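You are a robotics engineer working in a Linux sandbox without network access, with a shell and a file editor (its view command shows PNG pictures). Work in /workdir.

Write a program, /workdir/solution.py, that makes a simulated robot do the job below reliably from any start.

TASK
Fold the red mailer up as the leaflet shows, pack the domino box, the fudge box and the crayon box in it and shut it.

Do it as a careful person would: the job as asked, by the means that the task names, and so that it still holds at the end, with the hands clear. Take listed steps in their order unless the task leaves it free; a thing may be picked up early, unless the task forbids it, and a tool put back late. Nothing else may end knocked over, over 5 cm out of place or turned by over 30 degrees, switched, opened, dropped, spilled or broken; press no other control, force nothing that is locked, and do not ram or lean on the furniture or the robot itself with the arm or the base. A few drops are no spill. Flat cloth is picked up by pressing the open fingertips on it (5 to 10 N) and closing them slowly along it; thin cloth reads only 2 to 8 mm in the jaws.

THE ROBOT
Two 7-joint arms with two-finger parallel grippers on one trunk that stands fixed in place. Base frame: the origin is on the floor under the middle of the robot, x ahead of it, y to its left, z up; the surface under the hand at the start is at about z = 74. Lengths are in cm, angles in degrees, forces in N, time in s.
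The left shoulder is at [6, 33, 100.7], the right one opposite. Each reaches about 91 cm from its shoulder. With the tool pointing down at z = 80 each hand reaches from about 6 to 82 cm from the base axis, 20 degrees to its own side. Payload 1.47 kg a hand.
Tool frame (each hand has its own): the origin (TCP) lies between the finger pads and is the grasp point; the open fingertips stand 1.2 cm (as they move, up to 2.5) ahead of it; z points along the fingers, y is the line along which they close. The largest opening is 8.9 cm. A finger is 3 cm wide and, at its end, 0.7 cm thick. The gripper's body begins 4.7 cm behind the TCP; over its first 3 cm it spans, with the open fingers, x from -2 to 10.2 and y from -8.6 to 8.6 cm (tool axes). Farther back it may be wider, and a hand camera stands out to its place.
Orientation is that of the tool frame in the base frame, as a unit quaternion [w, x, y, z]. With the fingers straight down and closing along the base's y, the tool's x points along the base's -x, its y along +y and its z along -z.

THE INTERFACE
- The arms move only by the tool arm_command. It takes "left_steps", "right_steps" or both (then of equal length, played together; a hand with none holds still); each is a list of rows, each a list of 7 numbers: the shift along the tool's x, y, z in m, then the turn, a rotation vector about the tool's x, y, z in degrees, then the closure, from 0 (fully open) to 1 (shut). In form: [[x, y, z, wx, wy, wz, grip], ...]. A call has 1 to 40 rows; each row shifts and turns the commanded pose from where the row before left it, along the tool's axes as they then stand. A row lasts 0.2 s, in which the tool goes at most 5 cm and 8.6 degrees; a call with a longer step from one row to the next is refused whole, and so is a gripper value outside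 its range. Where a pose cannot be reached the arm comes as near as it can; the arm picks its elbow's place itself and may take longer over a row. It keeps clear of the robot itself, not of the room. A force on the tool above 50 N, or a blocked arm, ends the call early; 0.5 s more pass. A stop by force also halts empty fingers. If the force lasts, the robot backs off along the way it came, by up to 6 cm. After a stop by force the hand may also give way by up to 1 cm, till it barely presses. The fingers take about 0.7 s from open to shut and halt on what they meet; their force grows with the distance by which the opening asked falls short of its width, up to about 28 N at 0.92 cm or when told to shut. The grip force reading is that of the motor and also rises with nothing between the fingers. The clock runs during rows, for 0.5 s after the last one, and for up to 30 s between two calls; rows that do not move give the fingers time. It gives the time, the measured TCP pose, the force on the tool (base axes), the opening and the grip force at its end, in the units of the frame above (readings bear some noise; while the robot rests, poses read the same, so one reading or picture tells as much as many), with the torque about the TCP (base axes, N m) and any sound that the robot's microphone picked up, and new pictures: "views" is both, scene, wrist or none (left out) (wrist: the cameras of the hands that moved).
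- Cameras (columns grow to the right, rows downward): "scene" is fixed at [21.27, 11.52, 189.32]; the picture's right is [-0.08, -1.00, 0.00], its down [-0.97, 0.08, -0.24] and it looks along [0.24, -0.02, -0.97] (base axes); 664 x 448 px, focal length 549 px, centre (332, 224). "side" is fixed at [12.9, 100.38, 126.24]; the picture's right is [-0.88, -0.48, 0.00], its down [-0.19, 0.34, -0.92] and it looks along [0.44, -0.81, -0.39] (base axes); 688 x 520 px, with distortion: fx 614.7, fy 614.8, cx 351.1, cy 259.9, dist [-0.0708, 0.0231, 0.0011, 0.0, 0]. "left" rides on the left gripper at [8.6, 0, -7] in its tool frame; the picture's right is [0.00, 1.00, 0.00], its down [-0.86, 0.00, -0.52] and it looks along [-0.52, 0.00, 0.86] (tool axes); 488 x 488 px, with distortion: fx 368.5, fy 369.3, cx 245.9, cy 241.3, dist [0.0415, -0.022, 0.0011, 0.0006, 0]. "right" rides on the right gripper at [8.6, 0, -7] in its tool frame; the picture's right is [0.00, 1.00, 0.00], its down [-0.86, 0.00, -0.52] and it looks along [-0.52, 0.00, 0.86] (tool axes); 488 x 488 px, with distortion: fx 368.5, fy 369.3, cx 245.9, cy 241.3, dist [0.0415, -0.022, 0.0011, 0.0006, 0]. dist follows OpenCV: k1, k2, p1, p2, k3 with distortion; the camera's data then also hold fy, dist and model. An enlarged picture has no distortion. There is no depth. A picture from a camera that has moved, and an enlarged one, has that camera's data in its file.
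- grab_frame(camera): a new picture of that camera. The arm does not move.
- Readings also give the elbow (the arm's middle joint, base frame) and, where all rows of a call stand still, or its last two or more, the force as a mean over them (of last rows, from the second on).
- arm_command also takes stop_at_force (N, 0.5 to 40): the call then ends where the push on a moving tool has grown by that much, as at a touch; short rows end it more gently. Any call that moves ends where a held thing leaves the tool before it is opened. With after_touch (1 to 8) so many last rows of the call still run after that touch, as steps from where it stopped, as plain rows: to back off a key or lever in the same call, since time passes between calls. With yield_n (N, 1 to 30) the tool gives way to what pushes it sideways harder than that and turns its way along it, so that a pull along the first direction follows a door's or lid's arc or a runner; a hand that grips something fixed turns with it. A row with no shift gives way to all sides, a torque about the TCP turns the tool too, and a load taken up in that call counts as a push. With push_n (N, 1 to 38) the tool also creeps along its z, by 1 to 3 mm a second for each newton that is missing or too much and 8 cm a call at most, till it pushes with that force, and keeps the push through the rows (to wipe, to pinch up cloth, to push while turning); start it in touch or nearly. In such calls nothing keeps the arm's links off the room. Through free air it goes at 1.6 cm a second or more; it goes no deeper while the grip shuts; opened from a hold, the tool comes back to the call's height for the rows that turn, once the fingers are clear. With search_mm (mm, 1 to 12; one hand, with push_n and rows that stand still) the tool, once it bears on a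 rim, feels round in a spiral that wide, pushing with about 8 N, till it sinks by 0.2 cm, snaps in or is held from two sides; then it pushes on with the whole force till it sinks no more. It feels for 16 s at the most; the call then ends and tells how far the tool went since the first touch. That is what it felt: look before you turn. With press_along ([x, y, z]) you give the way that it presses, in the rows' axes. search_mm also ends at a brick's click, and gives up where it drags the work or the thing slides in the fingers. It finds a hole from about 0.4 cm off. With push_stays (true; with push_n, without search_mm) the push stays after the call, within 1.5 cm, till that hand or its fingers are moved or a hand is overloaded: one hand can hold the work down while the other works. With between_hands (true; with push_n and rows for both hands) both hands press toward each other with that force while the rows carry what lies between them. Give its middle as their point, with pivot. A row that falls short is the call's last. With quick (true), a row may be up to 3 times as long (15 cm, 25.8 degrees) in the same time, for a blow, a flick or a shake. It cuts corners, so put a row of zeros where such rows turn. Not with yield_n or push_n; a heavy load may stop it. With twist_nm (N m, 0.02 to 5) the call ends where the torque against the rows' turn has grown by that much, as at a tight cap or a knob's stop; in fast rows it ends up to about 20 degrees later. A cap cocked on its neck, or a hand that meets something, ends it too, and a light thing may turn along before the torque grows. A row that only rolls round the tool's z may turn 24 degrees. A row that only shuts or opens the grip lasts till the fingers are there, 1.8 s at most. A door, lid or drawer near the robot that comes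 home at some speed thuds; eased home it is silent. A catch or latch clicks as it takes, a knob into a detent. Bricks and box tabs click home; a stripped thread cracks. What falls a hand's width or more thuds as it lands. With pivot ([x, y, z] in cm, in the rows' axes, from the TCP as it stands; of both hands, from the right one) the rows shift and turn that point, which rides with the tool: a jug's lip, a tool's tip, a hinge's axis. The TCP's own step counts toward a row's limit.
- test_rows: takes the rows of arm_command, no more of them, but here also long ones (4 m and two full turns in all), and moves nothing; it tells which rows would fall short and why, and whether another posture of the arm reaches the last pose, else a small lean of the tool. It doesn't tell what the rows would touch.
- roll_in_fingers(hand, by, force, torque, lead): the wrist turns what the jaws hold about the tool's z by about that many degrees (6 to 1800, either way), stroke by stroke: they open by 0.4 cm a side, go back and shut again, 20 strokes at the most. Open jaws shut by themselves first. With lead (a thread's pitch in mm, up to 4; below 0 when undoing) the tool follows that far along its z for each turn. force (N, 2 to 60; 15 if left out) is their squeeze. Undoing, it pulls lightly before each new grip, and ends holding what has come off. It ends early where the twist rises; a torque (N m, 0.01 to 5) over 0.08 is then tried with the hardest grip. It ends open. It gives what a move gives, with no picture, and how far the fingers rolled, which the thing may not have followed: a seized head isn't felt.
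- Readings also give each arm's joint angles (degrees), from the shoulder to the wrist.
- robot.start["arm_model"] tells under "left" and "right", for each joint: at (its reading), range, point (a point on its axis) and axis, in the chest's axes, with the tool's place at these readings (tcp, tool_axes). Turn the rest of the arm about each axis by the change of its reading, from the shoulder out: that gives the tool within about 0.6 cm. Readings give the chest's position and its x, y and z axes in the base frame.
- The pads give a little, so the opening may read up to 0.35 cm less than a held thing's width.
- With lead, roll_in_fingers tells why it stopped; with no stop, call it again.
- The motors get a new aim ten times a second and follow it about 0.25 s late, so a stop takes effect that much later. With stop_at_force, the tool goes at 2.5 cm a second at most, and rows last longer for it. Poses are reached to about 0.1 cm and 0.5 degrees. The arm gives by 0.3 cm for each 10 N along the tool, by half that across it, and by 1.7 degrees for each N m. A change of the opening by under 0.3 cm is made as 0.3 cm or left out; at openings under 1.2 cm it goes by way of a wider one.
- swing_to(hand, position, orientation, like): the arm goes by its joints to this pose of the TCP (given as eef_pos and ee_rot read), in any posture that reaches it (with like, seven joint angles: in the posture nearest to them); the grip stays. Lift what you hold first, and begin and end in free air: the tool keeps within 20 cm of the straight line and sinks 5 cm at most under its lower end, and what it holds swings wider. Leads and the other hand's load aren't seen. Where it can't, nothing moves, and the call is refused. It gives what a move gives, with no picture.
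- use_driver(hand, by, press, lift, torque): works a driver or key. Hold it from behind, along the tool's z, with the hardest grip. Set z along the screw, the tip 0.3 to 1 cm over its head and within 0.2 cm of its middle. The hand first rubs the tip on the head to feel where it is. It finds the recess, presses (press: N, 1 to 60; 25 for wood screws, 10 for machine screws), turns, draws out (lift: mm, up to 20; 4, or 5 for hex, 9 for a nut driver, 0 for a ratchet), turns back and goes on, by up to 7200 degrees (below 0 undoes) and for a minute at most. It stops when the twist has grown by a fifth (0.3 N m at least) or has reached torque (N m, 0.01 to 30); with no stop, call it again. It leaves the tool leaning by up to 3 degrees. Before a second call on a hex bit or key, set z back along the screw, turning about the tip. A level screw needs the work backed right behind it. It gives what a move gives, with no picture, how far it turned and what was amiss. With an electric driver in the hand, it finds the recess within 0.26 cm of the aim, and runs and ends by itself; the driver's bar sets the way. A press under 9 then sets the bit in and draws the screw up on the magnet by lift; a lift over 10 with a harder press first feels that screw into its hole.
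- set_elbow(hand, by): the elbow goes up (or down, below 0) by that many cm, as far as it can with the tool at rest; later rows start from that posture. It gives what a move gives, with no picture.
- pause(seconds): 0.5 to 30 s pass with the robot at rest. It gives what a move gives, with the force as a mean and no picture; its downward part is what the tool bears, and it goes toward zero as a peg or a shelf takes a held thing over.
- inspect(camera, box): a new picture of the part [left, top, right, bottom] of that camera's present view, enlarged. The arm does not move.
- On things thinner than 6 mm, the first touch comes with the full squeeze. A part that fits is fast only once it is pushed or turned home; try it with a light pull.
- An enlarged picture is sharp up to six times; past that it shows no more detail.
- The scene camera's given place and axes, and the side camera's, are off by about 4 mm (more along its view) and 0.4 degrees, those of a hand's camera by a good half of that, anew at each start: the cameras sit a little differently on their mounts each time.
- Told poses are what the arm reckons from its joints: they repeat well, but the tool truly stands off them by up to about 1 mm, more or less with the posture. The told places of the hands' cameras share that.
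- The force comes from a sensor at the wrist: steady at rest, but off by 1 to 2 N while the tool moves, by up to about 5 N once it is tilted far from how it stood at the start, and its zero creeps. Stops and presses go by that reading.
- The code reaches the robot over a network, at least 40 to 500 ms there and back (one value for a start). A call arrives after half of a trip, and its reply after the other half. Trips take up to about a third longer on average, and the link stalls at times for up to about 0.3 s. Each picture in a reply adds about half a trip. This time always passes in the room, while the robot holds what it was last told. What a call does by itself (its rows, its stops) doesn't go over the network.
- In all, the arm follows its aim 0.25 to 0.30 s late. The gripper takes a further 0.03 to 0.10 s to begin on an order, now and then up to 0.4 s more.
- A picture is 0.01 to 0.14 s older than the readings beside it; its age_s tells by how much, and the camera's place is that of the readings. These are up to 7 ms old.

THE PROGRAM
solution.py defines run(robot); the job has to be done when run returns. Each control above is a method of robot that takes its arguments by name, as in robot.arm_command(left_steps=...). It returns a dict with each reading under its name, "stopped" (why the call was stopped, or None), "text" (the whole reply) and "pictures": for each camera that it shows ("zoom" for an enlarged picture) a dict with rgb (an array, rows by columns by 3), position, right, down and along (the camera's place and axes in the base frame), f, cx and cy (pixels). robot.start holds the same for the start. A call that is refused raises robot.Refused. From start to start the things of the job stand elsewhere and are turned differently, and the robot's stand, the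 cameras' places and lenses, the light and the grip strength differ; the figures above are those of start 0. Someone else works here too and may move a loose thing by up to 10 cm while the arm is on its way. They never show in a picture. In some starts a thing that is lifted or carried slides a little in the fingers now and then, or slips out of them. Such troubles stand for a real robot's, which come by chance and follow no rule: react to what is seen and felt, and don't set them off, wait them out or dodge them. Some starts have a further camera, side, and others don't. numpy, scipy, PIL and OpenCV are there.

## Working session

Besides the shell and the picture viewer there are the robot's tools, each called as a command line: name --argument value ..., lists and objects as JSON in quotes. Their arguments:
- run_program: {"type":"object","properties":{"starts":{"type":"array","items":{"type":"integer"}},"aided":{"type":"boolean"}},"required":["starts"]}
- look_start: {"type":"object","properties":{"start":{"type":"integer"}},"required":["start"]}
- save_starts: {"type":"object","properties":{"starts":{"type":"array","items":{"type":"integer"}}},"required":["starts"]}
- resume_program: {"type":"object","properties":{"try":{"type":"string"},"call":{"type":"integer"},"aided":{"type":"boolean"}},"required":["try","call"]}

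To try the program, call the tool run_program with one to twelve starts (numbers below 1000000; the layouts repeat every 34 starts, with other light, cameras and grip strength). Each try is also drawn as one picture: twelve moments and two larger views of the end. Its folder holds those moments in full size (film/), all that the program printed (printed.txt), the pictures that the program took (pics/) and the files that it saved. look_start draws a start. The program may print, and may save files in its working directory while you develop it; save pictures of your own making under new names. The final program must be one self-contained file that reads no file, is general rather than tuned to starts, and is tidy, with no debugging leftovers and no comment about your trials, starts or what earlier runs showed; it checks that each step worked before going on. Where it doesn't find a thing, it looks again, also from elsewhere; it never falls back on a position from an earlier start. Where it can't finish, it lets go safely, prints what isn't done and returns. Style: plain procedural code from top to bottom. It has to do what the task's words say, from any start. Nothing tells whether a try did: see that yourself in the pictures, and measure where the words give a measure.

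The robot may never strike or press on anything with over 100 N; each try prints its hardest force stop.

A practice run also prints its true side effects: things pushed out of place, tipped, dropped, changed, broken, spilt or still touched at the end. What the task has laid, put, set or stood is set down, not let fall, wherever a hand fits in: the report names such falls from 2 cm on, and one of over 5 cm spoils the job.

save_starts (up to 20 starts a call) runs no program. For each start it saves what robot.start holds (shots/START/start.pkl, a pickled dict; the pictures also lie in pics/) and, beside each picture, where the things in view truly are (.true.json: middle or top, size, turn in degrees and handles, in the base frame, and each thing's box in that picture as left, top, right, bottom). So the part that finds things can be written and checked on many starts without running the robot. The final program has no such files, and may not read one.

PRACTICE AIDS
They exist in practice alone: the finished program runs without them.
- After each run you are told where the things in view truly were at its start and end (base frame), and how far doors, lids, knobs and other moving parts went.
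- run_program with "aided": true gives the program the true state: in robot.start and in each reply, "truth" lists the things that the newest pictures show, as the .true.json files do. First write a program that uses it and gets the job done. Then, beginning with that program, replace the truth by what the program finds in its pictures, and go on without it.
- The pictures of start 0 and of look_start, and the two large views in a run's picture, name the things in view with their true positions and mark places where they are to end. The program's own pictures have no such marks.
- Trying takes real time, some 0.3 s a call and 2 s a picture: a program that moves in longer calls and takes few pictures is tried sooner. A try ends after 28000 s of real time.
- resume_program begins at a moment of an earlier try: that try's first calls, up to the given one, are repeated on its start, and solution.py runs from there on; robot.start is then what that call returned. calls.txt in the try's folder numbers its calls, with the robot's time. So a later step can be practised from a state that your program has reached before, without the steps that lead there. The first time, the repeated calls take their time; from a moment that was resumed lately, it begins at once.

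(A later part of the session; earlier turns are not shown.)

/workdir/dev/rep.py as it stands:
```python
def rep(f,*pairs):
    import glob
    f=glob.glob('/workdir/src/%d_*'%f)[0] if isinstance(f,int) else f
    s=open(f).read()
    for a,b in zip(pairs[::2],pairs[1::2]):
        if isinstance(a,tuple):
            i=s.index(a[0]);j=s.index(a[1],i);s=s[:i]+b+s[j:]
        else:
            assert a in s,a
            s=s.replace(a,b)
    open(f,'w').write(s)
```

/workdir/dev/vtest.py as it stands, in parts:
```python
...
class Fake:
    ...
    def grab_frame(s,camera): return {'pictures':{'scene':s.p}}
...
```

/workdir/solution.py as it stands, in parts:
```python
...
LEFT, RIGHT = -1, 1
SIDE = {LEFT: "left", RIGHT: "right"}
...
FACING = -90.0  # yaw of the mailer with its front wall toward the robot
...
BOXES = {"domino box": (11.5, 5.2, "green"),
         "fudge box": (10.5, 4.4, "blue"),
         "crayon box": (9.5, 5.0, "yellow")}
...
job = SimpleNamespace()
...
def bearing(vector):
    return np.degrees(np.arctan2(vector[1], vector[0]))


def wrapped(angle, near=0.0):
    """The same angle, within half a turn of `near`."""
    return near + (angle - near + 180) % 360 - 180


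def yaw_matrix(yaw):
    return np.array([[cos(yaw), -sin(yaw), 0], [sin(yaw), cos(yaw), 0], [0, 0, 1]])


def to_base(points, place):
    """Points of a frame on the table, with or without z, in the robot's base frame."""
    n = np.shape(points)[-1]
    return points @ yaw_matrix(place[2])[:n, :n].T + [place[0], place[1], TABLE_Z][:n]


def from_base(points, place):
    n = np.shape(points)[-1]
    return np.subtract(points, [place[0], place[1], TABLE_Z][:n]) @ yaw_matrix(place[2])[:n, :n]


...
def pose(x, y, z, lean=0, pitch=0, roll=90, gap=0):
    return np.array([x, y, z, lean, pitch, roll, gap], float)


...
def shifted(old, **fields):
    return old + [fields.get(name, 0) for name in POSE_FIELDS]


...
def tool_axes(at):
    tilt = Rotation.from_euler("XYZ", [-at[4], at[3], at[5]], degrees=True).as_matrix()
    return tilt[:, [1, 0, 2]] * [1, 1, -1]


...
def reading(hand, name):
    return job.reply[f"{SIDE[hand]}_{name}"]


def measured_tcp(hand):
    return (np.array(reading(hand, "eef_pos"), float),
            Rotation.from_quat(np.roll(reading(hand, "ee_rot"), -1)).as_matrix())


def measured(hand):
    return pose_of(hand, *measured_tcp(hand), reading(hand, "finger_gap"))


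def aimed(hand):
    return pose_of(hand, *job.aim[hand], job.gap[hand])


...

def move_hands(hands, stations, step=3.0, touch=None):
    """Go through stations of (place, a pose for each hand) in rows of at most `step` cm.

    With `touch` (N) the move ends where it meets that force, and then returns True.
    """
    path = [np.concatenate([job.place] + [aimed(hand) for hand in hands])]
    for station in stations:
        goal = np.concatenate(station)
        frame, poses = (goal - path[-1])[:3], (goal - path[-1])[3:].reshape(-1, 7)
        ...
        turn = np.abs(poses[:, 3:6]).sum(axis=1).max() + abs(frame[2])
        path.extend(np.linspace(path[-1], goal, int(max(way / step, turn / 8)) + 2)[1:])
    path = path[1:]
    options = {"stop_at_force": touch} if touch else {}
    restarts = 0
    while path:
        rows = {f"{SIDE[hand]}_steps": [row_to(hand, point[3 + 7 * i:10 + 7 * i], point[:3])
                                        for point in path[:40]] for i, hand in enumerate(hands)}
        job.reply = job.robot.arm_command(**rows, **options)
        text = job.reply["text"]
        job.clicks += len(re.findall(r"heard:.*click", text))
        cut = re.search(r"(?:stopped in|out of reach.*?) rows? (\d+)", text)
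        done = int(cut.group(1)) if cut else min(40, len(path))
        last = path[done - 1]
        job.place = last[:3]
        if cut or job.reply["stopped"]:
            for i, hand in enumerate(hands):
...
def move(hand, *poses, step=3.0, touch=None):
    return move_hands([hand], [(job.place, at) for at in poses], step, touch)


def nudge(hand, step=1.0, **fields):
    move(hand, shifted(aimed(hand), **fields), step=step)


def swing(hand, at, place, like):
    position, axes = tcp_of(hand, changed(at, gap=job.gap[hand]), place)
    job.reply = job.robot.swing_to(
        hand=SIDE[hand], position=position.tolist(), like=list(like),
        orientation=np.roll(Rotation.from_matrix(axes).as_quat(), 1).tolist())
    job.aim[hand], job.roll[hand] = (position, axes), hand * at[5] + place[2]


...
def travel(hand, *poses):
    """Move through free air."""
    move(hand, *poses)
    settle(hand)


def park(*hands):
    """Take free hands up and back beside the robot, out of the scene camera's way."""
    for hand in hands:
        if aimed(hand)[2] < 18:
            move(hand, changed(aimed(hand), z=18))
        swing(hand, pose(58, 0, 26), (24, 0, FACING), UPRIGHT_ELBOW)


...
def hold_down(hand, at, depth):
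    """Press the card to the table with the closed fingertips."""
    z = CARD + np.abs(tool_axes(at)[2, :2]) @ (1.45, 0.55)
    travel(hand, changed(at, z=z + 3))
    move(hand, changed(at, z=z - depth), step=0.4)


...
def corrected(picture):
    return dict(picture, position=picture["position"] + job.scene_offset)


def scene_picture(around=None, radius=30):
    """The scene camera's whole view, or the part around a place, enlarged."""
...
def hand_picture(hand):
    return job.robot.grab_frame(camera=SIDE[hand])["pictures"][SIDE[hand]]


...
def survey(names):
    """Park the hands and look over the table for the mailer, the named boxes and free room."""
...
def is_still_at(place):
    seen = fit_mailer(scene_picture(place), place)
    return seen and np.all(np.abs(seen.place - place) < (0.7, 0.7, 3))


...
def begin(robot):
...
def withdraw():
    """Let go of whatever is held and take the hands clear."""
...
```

```bash
cd /workdir && cat src/[1-9]_*.py > solution.py; python3 - <<'EOF'
s=open('/workdir/solution.py').read()
s=s.replace('def move_hands(hands, stations, step=3.0, touch=None):','def move_hands(hands, stations, step=3.0, touch=None, **more):').replace('arm_command(**rows, **options)','arm_command(**rows, **options, **more)')
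open('/workdir/solution.py','w').write(s)
EOF
cat >> solution.py <<'EOF'

def run(robot):
    begin(robot)
    park(LEFT, RIGHT)
    view = survey(list(BOXES))
    job.place = job.mailer
    log=open('log.txt','w')
    for z0, more in ((0.02, dict(push_n=2)), (0.02, dict(push_n=3.5)), (0.0, {}), (-0.05, {})):
        stops = 0
        for k in range(7):
            f = [pose(15.5, 9.2 * s, z0, roll=0) for s in (1, -1)]
            def st(out, up):
                return (job.place, *(shifted(a, x=out, y=out * np.sign(a[1]) * (k % 3) / 2, z=up) for a in f))
            try:
                move_hands(SIDE, [st(2.5, 8)] * (k == 0) + [st(2.5, 1.6)])
                for h in SIDE: swing(h, aimed(h), job.place, reading(h, "joint angles"))
                a = move_hands(SIDE, [st(2.5, 0)], step=0.15, touch=15)
                z = ['%.2f %.0f'%(measured(h)[2], reading(h, "wrist_force")[2]) for h in SIDE]
                try: b = move_hands(SIDE, [st(0, 0), st(2.5, 0), st(0, 0)], step=0.4, touch=15, **more)
                except robot.Refused as e:
                    if k==0: print(e)
                    for h in SIDE: job.aim[h]=measured_tcp(h)
                    b = move_hands(SIDE, [st(0, 0), st(2.5, 0), st(0, 0)], step=0.4, **more)
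                if k==0: print(job.reply['text'],file=log)
                stops += a or b
                print(z0, more, k, int(a), int(b), z, ['%.2f %.0f'%(measured(h)[2], reading(h, "wrist_force")[2]) for h in SIDE],file=log)
            except RuntimeError as e:
                stops += 1
                print(z0, more, k, "ERR", str(e)[:80],file=log)
        print("STOPS", z0, more, stops)
    log.close()
    withdraw()
EOF
```

```text
(no output)
```

run_program --starts '[1]' --aided true

```text
start 1: the program ran to its end; ended at 239 s after 154 calls; force stops 4, the hardest at 50 N; side effects: none; picture: runs/052_start1/film.png
truly, at the start (base frame, cm): red mailer middle [38.3, 5.7, 74.1], turned -86.0 degrees; domino box middle [58.8, -34.5, 74.8], turned 57.0 degrees; red mailer inside top [38.7, 5.7, 74.3], turned -86.0 degrees; fudge box middle [52.0, 35.5, 74.8], turned -50.0 degrees; crayon box middle [57.6, -18.3, 74.8], turned 158.0 degrees; red mailer left back ear middle [46.2, 16.5, 74.1], turned to 0.0 degrees (shut 90.0, open 0.0); red mailer left outer wall middle [37.5, 17.6, 74.1], turned to -0.0 degrees (shut 90.0, open 0.0); red mailer left wall top middle [37.2, 21.6, 74.1], turned to 0.0 degrees (shut 90.0, open 0.0); red mailer left inner wall middle [36.9, 25.5, 74.1], turned to 0.0 degrees (shut 90.0, open 0.0); red mailer back wall middle [47.1, 6.3, 74.1], turned to -0.0 degrees (shut 90.0, open 0.0); red mailer right inner wall middle [39.7, -14.2, 74.1], turned to 0.0 degrees (shut 90.0, open 0.0); red mailer left lid wing middle [54.9, 16.7, 74.1], turned to 0.0 degrees (shut 90.0, open 0.0); red mailer right wall top middle [39.5, -10.3, 74.1], turned to 0.0 degrees (shut 90.0, open 0.0); red mailer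 left front ear middle [29.0, 15.3, 74.1], turned to -0.0 degrees (shut 90.0, open 0.0); red mailer right outer wall middle [39.2, -6.3, 74.1], turned to -0.0 degrees (shut 90.0, open 0.0); red mailer lid middle [55.7, 6.9, 74.1], turned to -0.0 degrees (shut 90.0, open 0.0)
truly, at the end (base frame, cm): red mailer middle [38.3, 5.7, 74.1], turned -86.0 degrees; domino box middle [58.8, -34.5, 74.8], turned 57.0 degrees; red mailer inside top [38.7, 5.7, 74.3], turned -86.0 degrees; fudge box middle [52.0, 35.5, 74.8], turned -50.0 degrees; crayon box middle [57.6, -18.3, 74.8], turned 158.0 degrees
truly, parts that move: red mailer left back ear turns from 90 (shut) to 0 (open) degrees: 0 at the start, 0 to 0 on the way, 0 at the end; red mailer left outer wall turns from 90 (shut) to 0 (open) degrees: -0 at the start, -0 to -0 on the way, -0 at the end; red mailer left wall top turns from 90 (shut) to 0 (open) degrees: 0 at the start, 0 to 0 on the way, 0 at the end; red mailer left inner wall turns from 90 (shut) to 0 (open) degrees: 0 at the start, 0 to 0 on the way, 0 at the end; red mailer back wall turns from 90 (shut) to 0 (open) degrees: -0 at the start, -0 to -0 on the way, -0 at the end; red mailer right inner wall turns from 90 (shut) to 0 (open) degrees: 0 at the start, 0 to 0 on the way, 0 at the end; red mailer left lid wing turns from 90 (shut) to 0 (open) degrees: 0 at the start, 0 to 0 on the way, 0 at the end; red mailer right wall top turns from 90 (shut) to 0 (open) degrees: 0 at the start, 0 to 0 on the way, 0 at the end
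STOPS 0.02 {'push_n': 2} 5
STOPS 0.02 {'push_n': 3.5} 7
STOPS 0.0 {} 6
STOPS -0.05 {} 7
```

```bash
cd /workdir && grep -v "^left_\|^right_\|^chest" runs/052_start1/log.txt | cut -c1-250
```

```text
t: 24.3
left joints allow a turn about the tool's z of: [240.0, -150.0]
right joints allow a turn about the tool's z of: [190.0, -210.0]
0.02 {'push_n': 2} 0 0 0 ['-0.01 0', '-0.03 0'] ['0.00 3', '-0.02 1']
0.02 {'push_n': 2} 1 0 0 ['0.02 0', '0.01 -0'] ['0.00 0', '-0.03 4']
0.02 {'push_n': 2} 2 0 1 ['-0.01 2', '-0.02 1'] ['0.02 0', '-0.01 0']
0.02 {'push_n': 2} 3 0 1 ['0.01 0', '0.01 0'] ['-0.02 0', '-0.02 0']
0.02 {'push_n': 2} 4 0 1 ['0.00 1', '0.00 1'] ['-0.01 0', '-0.01 0']
0.02 {'push_n': 2} 5 0 1 ['0.00 0', '0.00 0'] ['0.02 0', '0.00 1']
0.02 {'push_n': 2} 6 0 1 ['0.00 1', '0.03 0'] ['-0.01 0', '0.02 0']
t: 77.3
left joints allow a turn about the tool's z of: [240.0, -150.0]
right joints allow a turn about the tool's z of: [180.0, -210.0]
stopped in row 7 (right hand): the force on the tool changed by as much as was asked; the commanded pose now lies on the row's line, as far along as the tool got
0.02 {'push_n': 3.5} 0 0 1 ['0.00 0', '-0.02 -0'] ['-0.01 0', '0.00 0']
0.02 {'push_n': 3.5} 1 0 1 ['-0.01 1', '-0.01 0'] ['0.02 0', '-0.01 0']
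0.02 {'push_n': 3.5} 2 0 1 ['0.00 0', '-0.01 0'] ['0.01 0', '-0.02 1']
0.02 {'push_n': 3.5} 3 0 1 ['0.00 2', '0.01 0'] ['-0.02 -0', '0.00 -0']
0.02 {'push_n': 3.5} 4 ERR stopped in row 3 (right hand): the force on the tool passed its limit at 50 N (t
0.02 {'push_n': 3.5} 5 0 1 ['0.03 0', '0.00 0'] ['0.04 0', '-0.01 0']
0.02 {'push_n': 3.5} 6 0 1 ['-0.02 1', '0.01 0'] ['-0.01 0', '0.00 0']
t: 125.3
left joints allow a turn about the tool's z of: [240.0, -160.0]
right joints allow a turn about the tool's z of: [180.0, -210.0]
stops so far: 1, the hardest at 50 N
stopped in row 8 (right hand): the force on the tool changed by as much as was asked; the commanded pose now lies on the row's line, as far along as the tool got
0.0 {} 0 0 1 ['-0.01 0', '-0.02 2'] ['-0.02 0', '0.00 3']
0.0 {} 1 ERR stopped in row 4 (right hand): the force on the tool passed its limit at 50 N (t
0.0 {} 2 0 1 ['0.01 2', '-0.04 1'] ['0.00 0', '0.01 0']
0.0 {} 3 0 0 ['-0.02 1', '-0.01 0'] ['0.00 0', '0.02 0']
0.0 {} 4 ERR stopped in row 5 (right hand): the force on the tool passed its limit at 50 N (t
0.0 {} 5 0 1 ['0.01 0', '0.01 0'] ['0.02 0', '-0.02 2']
0.0 {} 6 0 1 ['-0.01 1', '-0.01 0'] ['0.00 -0', '0.00 0']
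t: 182.0
left joints allow a turn about the tool's z of: [240.0, -160.0]
right joints allow a turn about the tool's z of: [180.0, -210.0]
stops so far: 3, the hardest at 50 N
stopped in row 20 (right hand): the force on the tool changed by as much as was asked; the commanded pose now lies on the row's line, as far along as the tool got
-0.05 {} 0 0 1 ['-0.01 4', '-0.04 2'] ['-0.01 1', '-0.01 2']
-0.05 {} 1 ERR stopped in row 3 (right hand): the force on the tool passed its limit at 50 N (t
-0.05 {} 2 0 1 ['-0.02 2', '-0.02 4'] ['-0.02 1', '-0.02 1']
-0.05 {} 3 0 1 ['0.00 3', '-0.02 3'] ['-0.01 0', '0.00 1']
-0.05 {} 4 0 1 ['-0.01 3', '-0.02 3'] ['-0.01 4', '-0.02 4']
-0.05 {} 5 0 1 ['-0.01 3', '-0.02 2'] ['0.00 3', '-0.04 3']
-0.05 {} 6 0 1 ['-0.02 3', '-0.03 5'] ['-0.02 1', '-0.01 2']
```

```bash
cd /workdir; for s in 17 18 24 26; do echo "## $s"; grep "slide_blank:84[3-7]" runs/050_start$s/log.txt | sed -E 's/ +/ /g; s/\[ /[/g; s/lay_blank_re:[0-9]+>slide_blank://; s/g0.0 //g; s/ t0//; s/\[-?[0-9.]+, -?[0-9.]+, /[/g' | grep " 84[37] " | cut -c1-150; done
```

```text
## 17
43 843 |l[-0.01] F[0 0 0] |r[0.09] F[1 -1 0] 
49 847 |l[0.0] F[4 4 11] |r[0.16] F[2 -1 0] 
64 843 |l[0.12] F[0 0 -1] |r[0.22] F[0 1 2] 
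70 847 |l[-0.05] F[3 -2 0] |r[0.22] F[-1 -1 14] M[0.1 -0.4] -1 
92 843 |l[0.09] F[1 0 -1] |r[0.25] F[1 1 2] M[0.1 -0.3] -1 
98 847 |l[0.16] F[1 -1 -1] |r[0.14] F[4 3 8] 
119 843 |l[0.09] F[0 0 -1] |r[0.03] F[1 0 0] 
125 847 |l[0.11] F[2 1 0] |r[0.11] F[5 -1 8] M[0.1 0.2] 1 
## 18
59 843 |l[0.21] F[2 -2 2] |r[0.06] F[2 1 0] M[-0.1 -0.4] -1 
65 847 |l[0.23] F[1 -5 11] |r[0.03] F[0 0 0] M[-1.9 -1.2] 4 
80 843 |l[0.12] F[0 0 0] |r[0.1] F[0 0 0] M[0. -0.2] 1 
86 847 |l[0.27] F[3 4 10] |r[0.24] F[-4 0 14] M[0. 2.3] 15 
102 843 |l[0.06] F[3 2 1] |r[0.08] F[3 -4 4] M[-0.1 -0.5] 1 
108 847 |l[0.07] F[4 3 0] |r[0.23] F[1 2 15] M[0.1 0.4] 2 
128 843 |l[0.07] F[0 1 0] |r[0.05] F[0 0 0] J[-7 -12 56 166 26 23 21] M[-0.1 0.2] -0 
134 847 |l[0.09] F[2 2 0] |r[0.14] F[2 -5 10] 
## 24
43 843 |l[0.15] F[1 0 0] |r[0.1] F[0 0 0] M[0.1 0.2] 0 
49 847 |l[0.27] F[4 3 9] |r[0.22] F[-1 0 14] M[-0.7 1.7] 5 
70 843 |l[0.12] F[5 3 0] |r[0.24] F[2 -2 5] M[0. 0.8] 3 
76 847 |l[0.17] F[8 4 0] |r[0.22] F[2 -1 21] M[0.1 1.3] 4 
97 843 |l[0.09] F[2 2 0] |r[0.18] F[3 -3 6] M[0. 0.5] 2 
103 847 |l[0.11] F[2 1 0] |r[0.21] F[9 -7 26] M[0.3 0.5] 2 
123 843 |l[0.09] F[0 0 0] |r[0.16] F[1 -2 5] M[0.1 0.2] 1 
129 847 |l[0.15] F[1 0 0] |r[0.13] F[5 -4 14] M[0.1 0.2] 1 
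149 843 |l[0.04] F[0 0 0] |r[0.05] F[0 0 1] 
155 847 |l[0.06] F[2 1 0] |r[-0.02] F[4 -2 6] M[-0. -0.2] 0 
## 26
43 843 |l[0.32] F[2 0 3] |r[0.06] F[0 0 0] M[-0.2 0.5] -1 
49 847 |l[0.28] F[1 -3 8] |r[0.06] F[0 0 0] M[-0.5 0.1] -1 
64 843 |l[0.06] F[0 0 0] |r[0.18] F[1 -1 2] M[0.5 0.6] 2 
70 847 |l[0.24] F[-1 3 6] |r[0.18] F[8 2 17] M[1.8 1.5] 14 
90 843 |l[0.1] F[4 2 0] |r[0.23] F[2 -2 6] M[0.3 1.1] 4 
96 847 |l[0.28] F[4 -1 9] |r[0.18] F[-1 -7 24] M[-0.2 1. ] 6 
116 843 |l[0.13] F[3 2 0] |r[0.21] F[2 -1 5] M[0. 0.7] 2 
122 847 |l[0.08] F[7 4 0] |r[0.2] F[-1 -6 20] M[-0.2 0.8] 3 
```

```bash
cd /workdir
python3 - <<'EOF'
import sys; sys.path.insert(0,'dev')
from rep import rep
rep(3, ('def corrected(picture):','def scene_picture'), '''def corrected(picture):
    """The scene camera's picture with its mounting error taken out."""
    seen, true = job.calibration
    axes = {name: yaw_matrix(true[2] - seen[2]) @ picture[name]
            for name in ("right", "down", "along")}
    return dict(picture, position=to_base(from_base(picture["position"], seen), true), **axes)


''', ('def calibrate_scene_camera','def find_mailer'), '''def is_still_at(place):
    seen = fit_mailer(scene_picture(place), place)
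    return seen and np.all(np.abs(seen.place - place) < (0.4, 0.4, 1.5))


def calibrate_scene_camera():
    """Compare the scene camera's view of the blank with that of a hand's camera.

    The hand looks from two opposite sides, so that its own camera's error cancels.
    """
    middle = to_base(np.array([0, 3]), job.mailer)
    hand = LEFT if middle[1] > 0 else RIGHT
    job.place = np.array([min(middle[0], 50), middle[1], FACING])
    places = []
    for ahead, roll in ((4, 0), (-4, 180)):
        travel(hand, pose(0, ahead, 24, roll=roll))
        job.reply = job.robot.pause(seconds=0.5)
        seen = fit_mailer(hand_picture(hand), job.mailer)
        places += [seen.place] if seen else []
    park(hand)
    if len(places) < 2 or np.ptp(places, axis=0).max() > 1.5 or not is_still_at(job.mailer):
        return False
    job.calibration = job.mailer, np.mean(places, axis=0)
    return True


''')
rep(5, ('def is_still_at','def slide_blank'), '')
rep(7, 'job.clicks, job.scene_offset = 0, np.zeros(3)', 'job.clicks, job.calibration, job.calibrated = 0, (job.place, job.place), False')
EOF
cat src/[1-9]_*.py > solution.py
cat >> solution.py <<'EOF'

np.set_printoptions(precision=2,suppress=True)
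_fm=fit_mailer
def fit_mailer(p,g,*c):
    r=_fm(p,g,*c)
    if r: print(np.r_[r.place[:2]-TP[:2],wrapped(r.place[2]-TP[2])],'%.2f'%r.share,end=' ',file=log)
    else: print('None',end=' ',file=log)
    return r
def run(robot):
    global TP,log
    log=open('log.txt','w',buffering=1)
    T={t['name']:t for t in robot.start['truth']}
    begin(robot)
    park(LEFT, RIGHT)
    T={t['name']:t for t in robot.grab_frame(camera='scene')['truth']}
    a,b=T.get('red mailer right outer wall'),T.get('red mailer left outer wall')
    TP=np.array([*T['red mailer']['centre'][:2],bearing(np.subtract(a['pivot'],b['pivot']))])
    survey([])
    ok=calibrate_scene_camera()
    print(ok,end=' ',file=log)
    survey([])
    print(TP,file=log)
EOF
```

```text
(no output)
```

run_program --starts '[1,27,26,17,5,13]' --aided true

```text
start 1: the program crashed; ended at 6 s after 3 calls; force stops 0; side effects: none; picture: runs/053_start1/film.png
truly, at the start (base frame, cm): red mailer middle [38.3, 5.7, 74.1], turned -86.0 degrees; domino box middle [58.8, -34.5, 74.8], turned 57.0 degrees; red mailer inside top [38.7, 5.7, 74.3], turned -86.0 degrees; fudge box middle [52.0, 35.5, 74.8], turned -50.0 degrees; crayon box middle [57.6, -18.3, 74.8], turned 158.0 degrees; red mailer left back ear middle [46.2, 16.5, 74.1], turned to 0.0 degrees (shut 90.0, open 0.0); red mailer left outer wall middle [37.5, 17.6, 74.1], turned to -0.0 degrees (shut 90.0, open 0.0); red mailer left wall top middle [37.2, 21.6, 74.1], turned to 0.0 degrees (shut 90.0, open 0.0); red mailer left inner wall middle [36.9, 25.5, 74.1], turned to 0.0 degrees (shut 90.0, open 0.0); red mailer back wall middle [47.1, 6.3, 74.1], turned to -0.0 degrees (shut 90.0, open 0.0); red mailer right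 inner wall middle [39.7, -14.2, 74.1], turned to 0.0 degrees (shut 90.0, open 0.0); red mailer left lid wing middle [54.9, 16.7, 74.1], turned to 0.0 degrees (shut 90.0, open 0.0); red mailer right wall top middle [39.5, -10.3, 74.1], turned to 0.0 degrees (shut 90.0, open 0.0); red mailer left front ear middle [29.0, 15.3, 74.1], turned to -0.0 degrees (shut 90.0, open 0.0); red mailer right outer wall middle [39.2, -6.3, 74.1], turned to -0.0 degrees (shut 90.0, open 0.0); red mailer lid middle [55.7, 6.9, 74.1], turned to -0.0 degrees (shut 90.0, open 0.0)
truly, at the end (base frame, cm): red mailer middle [38.3, 5.7, 74.1], turned -86.0 degrees; domino box middle [58.8, -34.5, 74.8], turned 57.0 degrees; red mailer inside top [38.7, 5.7, 74.3], turned -86.0 degrees; fudge box middle [52.0, 35.5, 74.8], turned -50.0 degrees; crayon box middle [57.6, -18.3, 74.8], turned 158.0 degrees; red mailer left inner wall middle [36.9, 25.5, 74.1], turned to 0.0 degrees (shut 90.0, open 0.0)
truly, parts that move: red mailer left back ear turns from 90 (shut) to 0 (open) degrees: 0 at the start, 0 to 0 on the way, 0 at the end; red mailer left outer wall turns from 90 (shut) to 0 (open) degrees: -0 at the start, -0 to -0 on the way, -0 at the end; red mailer left wall top turns from 90 (shut) to 0 (open) degrees: 0 at the start, 0 to 0 on the way, 0 at the end; red mailer left inner wall turns from 90 (shut) to 0 (open) degrees: 0 at the start, 0 to 0 on the way, 0 at the end; red mailer back wall turns from 90 (shut) to 0 (open) degrees: -0 at the start, -0 to -0 on the way, -0 at the end; red mailer right inner wall turns from 90 (shut) to 0 (open) degrees: 0 at the start, 0 to 0 on the way, 0 at the end; red mailer left lid wing turns from 90 (shut) to 0 (open) degrees: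 0 at the start, 0 to 0 on the way, 0 at the end; red mailer right wall top turns from 90 (shut) to 0 (open) degrees: 0 at the start, 0 to 0 on the way, 0 at the end
Traceback (most recent call last):
  File "solution.py", line 1329, in run
    TP=np.array([*T['red mailer']['centre'][:2],bearing(np.subtract(a['pivot'],b['pivot']))])
                                                                    ~^^^^^^^^^
TypeError: 'NoneType' object is not subscriptable

start 27: the program crashed; ended at 6 s after 3 calls; force stops 0; side effects: none; picture: runs/053_start27/film.png
truly, at the start (base frame, cm): red mailer middle [55.9, 8.4, 74.1], turned -88.0 degrees; domino box middle [54.0, -32.3, 74.8], turned -5.0 degrees; red mailer inside top [56.3, 8.4, 74.3], turned -88.0 degrees; fudge box middle [66.6, 36.1, 74.8], turned -144.0 degrees; crayon box middle [71.4, -13.2, 74.8], turned -159.0 degrees; red mailer left front ear middle [46.9, 18.4, 74.1], turned to -0.0 degrees (shut 90.0, open 0.0); red mailer left wall top middle [55.4, 24.4, 74.1], turned to 0.0 degrees (shut 90.0, open 0.0); red mailer left outer wall middle [55.5, 20.4, 74.1], turned to -0.0 degrees (shut 90.0, open 0.0); red mailer front wall middle [47.1, 8.1, 74.1], turned to 0.0 degrees (shut 90.0, open 0.0); red mailer left inner wall middle [55.3, 28.3, 74.1], turned to 0.0 degrees (shut 90.0, open 0.0); red mailer right inner wall middle [56.4, -11.5, 74.1], turned to 0.0 degrees (shut 90.0, open 0.0); red mailer right front ear middle [47.5, -2.1, 74.1], turned to -0.0 degrees (shut 90.0, open 0.0); red mailer right wall top middle [56.3, -7.6, 74.1], turned to 0.0 degrees (shut 90.0, open 0.0); red mailer right outer wall middle [56.2, -3.6, 74.1], turned to -0.0 degrees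 (shut 90.0, open 0.0); red mailer left back ear middle [64.2, 18.9, 74.1], turned to 0.0 degrees (shut 90.0, open 0.0); red mailer back wall middle [64.7, 8.6, 74.1], turned to -0.0 degrees (shut 90.0, open 0.0)
truly, at the end (base frame, cm): red mailer middle [55.9, 8.4, 74.1], turned -88.0 degrees; domino box middle [54.0, -32.3, 74.8], turned -5.0 degrees; red mailer inside top [56.3, 8.4, 74.3], turned -88.0 degrees; fudge box middle [66.6, 36.1, 74.8], turned -144.0 degrees; crayon box middle [71.4, -13.2, 74.8], turned -159.0 degrees
truly, parts that move: red mailer left front ear turns from 90 (shut) to 0 (open) degrees: -0 at the start, -0 to -0 on the way, -0 at the end; red mailer left wall top turns from 90 (shut) to 0 (open) degrees: 0 at the start, 0 to 0 on the way, 0 at the end; red mailer left outer wall turns from 90 (shut) to 0 (open) degrees: -0 at the start, -0 to -0 on the way, -0 at the end; red mailer front wall turns from 90 (shut) to 0 (open) degrees: 0 at the start, 0 to 0 on the way, 0 at the end; red mailer left inner wall turns from 90 (shut) to 0 (open) degrees: 0 at the start, 0 to 0 on the way, 0 at the end; red mailer right inner wall turns from 90 (shut) to 0 (open) degrees: 0 at the start, 0 to 0 on the way, 0 at the end; red mailer right front ear turns from 90 (shut) to 0 (open) degrees: -0 at the start, -0 to -0 on the way, -0 at the end; red mailer right wall top turns from 90 (shut) to 0 (open) degrees: 0 at the start, 0 to 0 on the way, 0 at the end
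Traceback (most recent call last):
  File "solution.py", line 1329, in run
    TP=np.array([*T['red mailer']['centre'][:2],bearing(np.subtract(a['pivot'],b['pivot']))])
                                                                    ~^^^^^^^^^
TypeError: 'NoneType' object is not subscriptable

start 26: the program crashed; ended at 5 s after 3 calls; force stops 0; side effects: none; picture: runs/053_start26/film.png
truly, at the start (base frame, cm): red mailer middle [54.4, -9.6, 74.1], turned 23.0 degrees; domino box middle [54.4, -29.4, 74.8], turned -156.0 degrees; red mailer inside top [54.3, -9.3, 74.3], turned 23.0 degrees; fudge box middle [66.8, 45.6, 74.8], turned -49.0 degrees; crayon box middle [82.5, -10.1, 74.8], turned 14.0 degrees; red mailer left front ear middle [48.4, -21.6, 74.1], turned to -0.0 degrees (shut 90.0, open 0.0); red mailer front wall middle [57.9, -17.7, 74.1], turned to -0.0 degrees (shut 90.0, open 0.0); red mailer left outer wall middle [43.4, -14.3, 74.1], turned to -0.0 degrees (shut 90.0, open 0.0); red mailer left wall top middle [39.7, -15.9, 74.1], turned to -0.0 degrees (shut 90.0, open 0.0); red mailer tuck flap middle [44.4, 14.0, 74.1], turned to -0.0 degrees (shut 90.0, open 0.0); red mailer left inner wall middle [36.1, -17.4, 74.1], turned to -0.0 degrees (shut 90.0, open 0.0); red mailer right front ear middle [67.3, -13.6, 74.1], turned to -0.0 degrees (shut 90.0, open 0.0); red mailer lid middle [47.6, 6.4, 74.1], turned to -0.0 degrees (shut 90.0, open 0.0); red mailer left back ear middle [41.6, -5.7, 74.1], turned to 0.0 degrees (shut 90.0, open 0.0); red mailer back wall middle [51.0, -1.5, 74.1], turned to -0.0 degrees (shut 90.0, open 0.0); red mailer left lid wing middle [38.6, 2.5, 74.1], turned to 0.0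 degrees (shut 90.0, open 0.0)
truly, at the end (base frame, cm): red mailer middle [54.4, -9.6, 74.1], turned 23.0 degrees; domino box middle [54.4, -29.4, 74.8], turned -156.0 degrees; red mailer inside top [54.3, -9.3, 74.3], turned 23.0 degrees; fudge box middle [66.8, 45.6, 74.8], turned -49.0 degrees; crayon box middle [82.5, -10.1, 74.8], turned 14.0 degrees
truly, parts that move: red mailer left front ear turns from 90 (shut) to 0 (open) degrees: -0 at the start, -0 to -0 on the way, -0 at the end; red mailer front wall turns from 90 (shut) to 0 (open) degrees: -0 at the start, -0 to -0 on the way, -0 at the end; red mailer left outer wall turns from 90 (shut) to 0 (open) degrees: -0 at the start, -0 to -0 on the way, -0 at the end; red mailer left wall top turns from 90 (shut) to 0 (open) degrees: -0 at the start, -0 to -0 on the way, -0 at the end; red mailer tuck flap turns from 90 (shut) to 0 (open) degrees: -0 at the start, -0 to -0 on the way, -0 at the end; red mailer left inner wall turns from 90 (shut) to 0 (open) degrees: -0 at the start, -0 to -0 on the way, -0 at the end; red mailer right front ear turns from 90 (shut) to 0 (open) degrees: -0 at the start, -0 to -0 on the way, -0 at the end; red mailer lid turns from 90 (shut) to 0 (open) degrees: -0 at the start, -0 to -0 on the way, -0 at the end
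Traceback (most recent call last):
  File "solution.py", line 1329, in run
    TP=np.array([*T['red mailer']['centre'][:2],bearing(np.subtract(a['pivot'],b['pivot']))])
                                                                    ~^^^^^^^^^
TypeError: 'NoneType' object is not subscriptable

start 17: the program crashed; ended at 6 s after 3 calls; force stops 0; side effects: none; picture: runs/053_start17/film.png
truly, at the start (base frame, cm): red mailer middle [44.8, 6.5, 74.1], turned 143.0 degrees; domino box middle [49.3, -34.3, 74.8], turned 4.0 degrees; red mailer inside top [44.5, 6.1, 74.3], turned 143.0 degrees; fudge box middle [64.6, 32.4, 74.8], turned -178.0 degrees; crayon box middle [70.6, -18.6, 74.8], turned -96.0 degrees; red mailer left lid wing middle [42.3, -13.4, 74.1], turned to 0.0 degrees (shut 90.0, open 0.0); red mailer right front ear middle [41.7, 19.5, 74.1], turned to -0.0 degrees (shut 90.0, open 0.0); red mailer front wall middle [50.0, 13.5, 74.1], turned to -0.0 degrees (shut 90.0, open 0.0); red mailer right outer wall middle [35.1, 13.6, 74.1], turned to -0.0 degrees (shut 90.0, open 0.0); red mailer left back ear middle [47.8, -6.6, 74.1], turned to 0.0 degrees (shut 90.0, open 0.0); red mailer right wall top middle [31.9, 16.0, 74.1], turned to -0.0 degrees (shut 90.0, open 0.0); red mailer lid middle [34.3, -7.5, 74.1], turned to -0.0 degrees (shut 90.0, open 0.0); red mailer tuck flap middle [29.4, -14.2, 74.1], turned to -0.0 degrees (shut 90.0, open 0.0); red mailer right inner wall middle [28.8, 18.3, 74.1], turned to -0.0 degrees (shut 90.0, open 0.0); red mailer back wall middle [39.5, -0.6, 74.1], turned to -0.0 degrees (shut 90.0, open 0.0); red mailer right back ear middle [31.4, 5.7, 74.1], turned to 0.0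 degrees (shut 90.0, open 0.0)
truly, at the end (base frame, cm): red mailer middle [44.8, 6.5, 74.1], turned 143.0 degrees; domino box middle [49.3, -34.3, 74.8], turned 4.0 degrees; red mailer inside top [44.5, 6.1, 74.3], turned 143.0 degrees; fudge box middle [64.6, 32.4, 74.8], turned -178.0 degrees; crayon box middle [70.6, -18.6, 74.8], turned -96.0 degrees
truly, parts that move: red mailer left lid wing turns from 90 (shut) to 0 (open) degrees: 0 at the start, 0 to 0 on the way, 0 at the end; red mailer right front ear turns from 90 (shut) to 0 (open) degrees: -0 at the start, -0 to -0 on the way, -0 at the end; red mailer front wall turns from 90 (shut) to 0 (open) degrees: -0 at the start, -0 to -0 on the way, -0 at the end; red mailer right outer wall turns from 90 (shut) to 0 (open) degrees: -0 at the start, -0 to -0 on the way, -0 at the end; red mailer left back ear turns from 90 (shut) to 0 (open) degrees: 0 at the start, 0 to 0 on the way, 0 at the end; red mailer right wall top turns from 90 (shut) to 0 (open) degrees: -0 at the start, -0 to -0 on the way, -0 at the end; red mailer lid turns from 90 (shut) to 0 (open) degrees: -0 at the start, -0 to -0 on the way, -0 at the end; red mailer tuck flap turns from 90 (shut) to 0 (open) degrees: -0 at the start, -0 to -0 on the way, -0 at the end
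Traceback (most recent call last):
  File "solution.py", line 1329, in run
    TP=np.array([*T['red mailer']['centre'][:2],bearing(np.subtract(a['pivot'],b['pivot']))])
                                                                    ~^^^^^^^^^
TypeError: 'NoneType' object is not subscriptable

start 5: the program crashed; ended at 6 s after 3 calls; force stops 0; side effects: none; picture: runs/053_start5/film.png
truly, at the start (base frame, cm): red mailer middle [56.4, 5.5, 74.1], turned 51.0 degrees; domino box middle [48.5, -27.9, 74.8], turned 165.0 degrees; red mailer inside top [56.1, 5.8, 74.3], turned 51.0 degrees; fudge box middle [49.1, 39.0, 74.8], turned 65.0 degrees; crayon box middle [78.4, -15.6, 74.8], turned -7.0 degrees; red mailer left inner wall middle [44.0, -10.0, 74.1], turned to 0.0 degrees (shut 90.0, open 0.0); red mailer left wall top middle [46.5, -7.0, 74.1], turned to 0.0 degrees (shut 90.0, open 0.0); red mailer left outer wall middle [49.0, -3.9, 74.1], turned to -0.0 degrees (shut 90.0, open 0.0); red mailer lid middle [42.8, 16.4, 74.1], turned to -0.0 degrees (shut 90.0, open 0.0); red mailer left front ear middle [56.8, -7.9, 74.1], turned to -0.0 degrees (shut 90.0, open 0.0); red mailer tuck flap middle [36.3, 21.5, 74.1], turned to -0.0 degrees (shut 90.0, open 0.0); red mailer right lid wing middle [49.0, 24.1, 74.1], turned to 0.0 degrees (shut 90.0, open 0.0); red mailer back wall middle [49.5, 11.0, 74.1], turned to -0.0 degrees (shut 90.0, open 0.0); red mailer left back ear middle [43.3, 2.9, 74.1], turned to 0.0 degrees (shut 90.0, open 0.0); red mailer left lid wing middle [36.7, 8.6, 74.1], turned to 0.0 degrees (shut 90.0, open 0.0); red mailer right back ear middle [56.1, 18.9, 74.1], turned to 0.0 degrees (shut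 90.0, open 0.0)
truly, at the end (base frame, cm): red mailer middle [56.4, 5.5, 74.1], turned 51.0 degrees; domino box middle [48.5, -27.9, 74.8], turned 165.0 degrees; red mailer inside top [56.1, 5.8, 74.3], turned 51.0 degrees; fudge box middle [49.1, 39.0, 74.8], turned 65.0 degrees; crayon box middle [78.4, -15.6, 74.8], turned -7.0 degrees
truly, parts that move: red mailer left inner wall turns from 90 (shut) to 0 (open) degrees: 0 at the start, 0 to 0 on the way, 0 at the end; red mailer left wall top turns from 90 (shut) to 0 (open) degrees: 0 at the start, 0 to 0 on the way, 0 at the end; red mailer left outer wall turns from 90 (shut) to 0 (open) degrees: -0 at the start, -0 to -0 on the way, -0 at the end; red mailer lid turns from 90 (shut) to 0 (open) degrees: -0 at the start, -0 to -0 on the way, -0 at the end; red mailer left front ear turns from 90 (shut) to 0 (open) degrees: -0 at the start, -0 to -0 on the way, -0 at the end; red mailer tuck flap turns from 90 (shut) to 0 (open) degrees: -0 at the start, -0 to -0 on the way, -0 at the end; red mailer right lid wing turns from 90 (shut) to 0 (open) degrees: 0 at the start, 0 to 0 on the way, 0 at the end; red mailer back wall turns from 90 (shut) to 0 (open) degrees: -0 at the start, -0 to -0 on the way, -0 at the end
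Traceback (most recent call last):
  File "solution.py", line 1329, in run
    TP=np.array([*T['red mailer']['centre'][:2],bearing(np.subtract(a['pivot'],b['pivot']))])
                                                                    ~^^^^^^^^^
TypeError: 'NoneType' object is not subscriptable

start 13: the program crashed; ended at 6 s after 3 calls; force stops 0; side effects: none; picture: runs/053_start13/film.png
truly, at the start (base frame, cm): red mailer middle [56.1, 0.1, 74.1], turned -109.0 degrees; domino box middle [55.6, -29.8, 74.8], turned -137.0 degrees; red mailer inside top [56.5, 0.0, 74.3], turned -109.0 degrees; fudge box middle [79.4, 24.9, 74.8], turned 32.0 degrees; crayon box middle [80.9, -35.3, 74.8], turned 108.0 degrees; red mailer right inner wall middle [49.5, -18.6, 74.1], turned to 0.0 degrees (shut 90.0, open 0.0); red mailer right wall top middle [50.8, -14.9, 74.1], turned to 0.0 degrees (shut 90.0, open 0.0); red mailer right outer wall middle [52.1, -11.2, 74.1], turned to -0.0 degrees (shut 90.0, open 0.0); red mailer left front ear middle [51.3, 12.7, 74.1], turned to -0.0 degrees (shut 90.0, open 0.0); red mailer right back ear middle [60.9, -12.4, 74.1], turned to 0.0 degrees (shut 90.0, open 0.0); red mailer front wall middle [47.8, 3.0, 74.1], turned to -0.0 degrees (shut 90.0, open 0.0); red mailer right front ear middle [44.5, -6.7, 74.1], turned to -0.0 degrees (shut 90.0, open 0.0); red mailer left outer wall middle [60.0, 11.5, 74.1], turned to -0.0 degrees (shut 90.0, open 0.0); red mailer left wall top middle [61.4, 15.2, 74.1], turned to 0.0 degrees (shut 90.0, open 0.0); red mailer right lid wing middle [69.2, -14.9, 74.1], turned to 0.0 degrees (shut 90.0, open 0.0); red mailer left inner wall middle [62.6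, 18.9, 74.1], turned to 0.0 degrees (shut 90.0, open 0.0)
truly, at the end (base frame, cm): red mailer middle [56.1, 0.1, 74.1], turned -109.0 degrees; domino box middle [55.6, -29.8, 74.8], turned -137.0 degrees; red mailer inside top [56.5, 0.0, 74.3], turned -109.0 degrees; fudge box middle [79.4, 24.9, 74.8], turned 32.0 degrees; crayon box middle [80.9, -35.3, 74.8], turned 108.0 degrees
truly, parts that move: red mailer right inner wall turns from 90 (shut) to 0 (open) degrees: 0 at the start, 0 to 0 on the way, 0 at the end; red mailer right wall top turns from 90 (shut) to 0 (open) degrees: 0 at the start, 0 to 0 on the way, 0 at the end; red mailer right outer wall turns from 90 (shut) to 0 (open) degrees: -0 at the start, -0 to -0 on the way, -0 at the end; red mailer left front ear turns from 90 (shut) to 0 (open) degrees: -0 at the start, -0 to -0 on the way, -0 at the end; red mailer right back ear turns from 90 (shut) to 0 (open) degrees: 0 at the start, 0 to 0 on the way, 0 at the end; red mailer front wall turns from 90 (shut) to 0 (open) degrees: -0 at the start, -0 to -0 on the way, -0 at the end; red mailer right front ear turns from 90 (shut) to 0 (open) degrees: -0 at the start, -0 to -0 on the way, -0 at the end; red mailer left outer wall turns from 90 (shut) to 0 (open) degrees: -0 at the start, -0 to -0 on the way, -0 at the end
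Traceback (most recent call last):
  File "solution.py", line 1329, in run
    TP=np.array([*T['red mailer']['centre'][:2],bearing(np.subtract(a['pivot'],b['pivot']))])
                                                                    ~^^^^^^^^^
TypeError: 'NoneType' object is not subscriptable
```

```bash
cd /workdir && cat runs/053_start*/log.txt | sed -E 's/ +/ /g; s/\[ /[/g'
```

```text
(no output)
```

```bash
cd /workdir && cat > dev/cal.py <<'EOF'

np.set_printoptions(precision=2,suppress=True)
_fm=fit_mailer
def fit_mailer(p,g,*c):
    r=_fm(p,g,*c)
    if r: print(np.r_[r.place[:2]-TP[:2],wrapped(r.place[2]-TP[2])],'%.2f'%r.share,end=' ',file=log)
    else: print('None',end=' ',file=log)
    return r
def run(robot):
    global TP,log
    log=open('log.txt','w',buffering=1)
    T={t['name']:t for t in robot.start['truth']}
    m=T['red mailer'];TP=np.array([*m['centre'][:2],m['yaw']])
    for n,s in(('right',1),('left',-1)):
        a=T.get('red mailer %s inner wall'%n)
        if a: TP[2]=bearing(s*np.subtract(a['centre'],m['centre']))
    begin(robot)
    survey([])
    ok=calibrate_scene_camera()
    print(ok,end=' ',file=log)
    survey([])
    print(TP,file=log)
    if abs(TP[0]-38.3)<.3:
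        job.place=TP
        hold_down(LEFT, pose(6, 0, 0, lean=40, roll=0), 1.0)
        for lean,pitch,roll,gap in((0,0,0,0),(0,0,90,0),(12,0,0,0),(-10,0,0,0),(-8,0,90,0),(5,0,0,5),(3.5,3.5,45,5),(0,0,45,0)):
            A=tool_axes(pose(0,0,0,lean,pitch,roll,gap));hw=gap/2+.6
            low=abs(A[2,0])*1.5+abs(A[2,1])*(hw-.2)
            ext=abs(A[0,0])*1.5+abs(A[0,1])*(hw if gap==0 else -gap/2)
            p=pose(12.68+ext,-8.3-(2.8 if gap and roll else 0),0.12+low,lean,pitch,roll,gap)
            move(RIGHT,shifted(p,x=1,z=4));swing(RIGHT,aimed(RIGHT),job.place,reading(RIGHT,"joint angles"))
            move(RIGHT,shifted(p,x=1),shifted(p,x=.5),step=.3)
            out=[]
            for d in np.arange(.3,-.8,-.1):
                move(RIGHT,shifted(p,x=d))
                F=np.array(reading(RIGHT,'wrist_force'))@yaw_matrix(TP[2])
                out.append('%.0f:%.0f/%.0f'%(100*(measured(RIGHT)[2]-low),F[0],F[2]))
                if F[0]>14: break
            print(lean,pitch,roll,gap,*out,file=log)
            nudge(RIGHT,z=3,x=1)
            m={t['name']:t for t in robot.grab_frame(camera='scene')['truth']}.get('red mailer')
            if m: job.place=np.array([*m['centre'][:2],_fm(scene_picture(job.place),job.place).place[2]])
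        withdraw()
EOF
cat src/[1-9]_*.py dev/cal.py > solution.py
```

```text
(no output)
```

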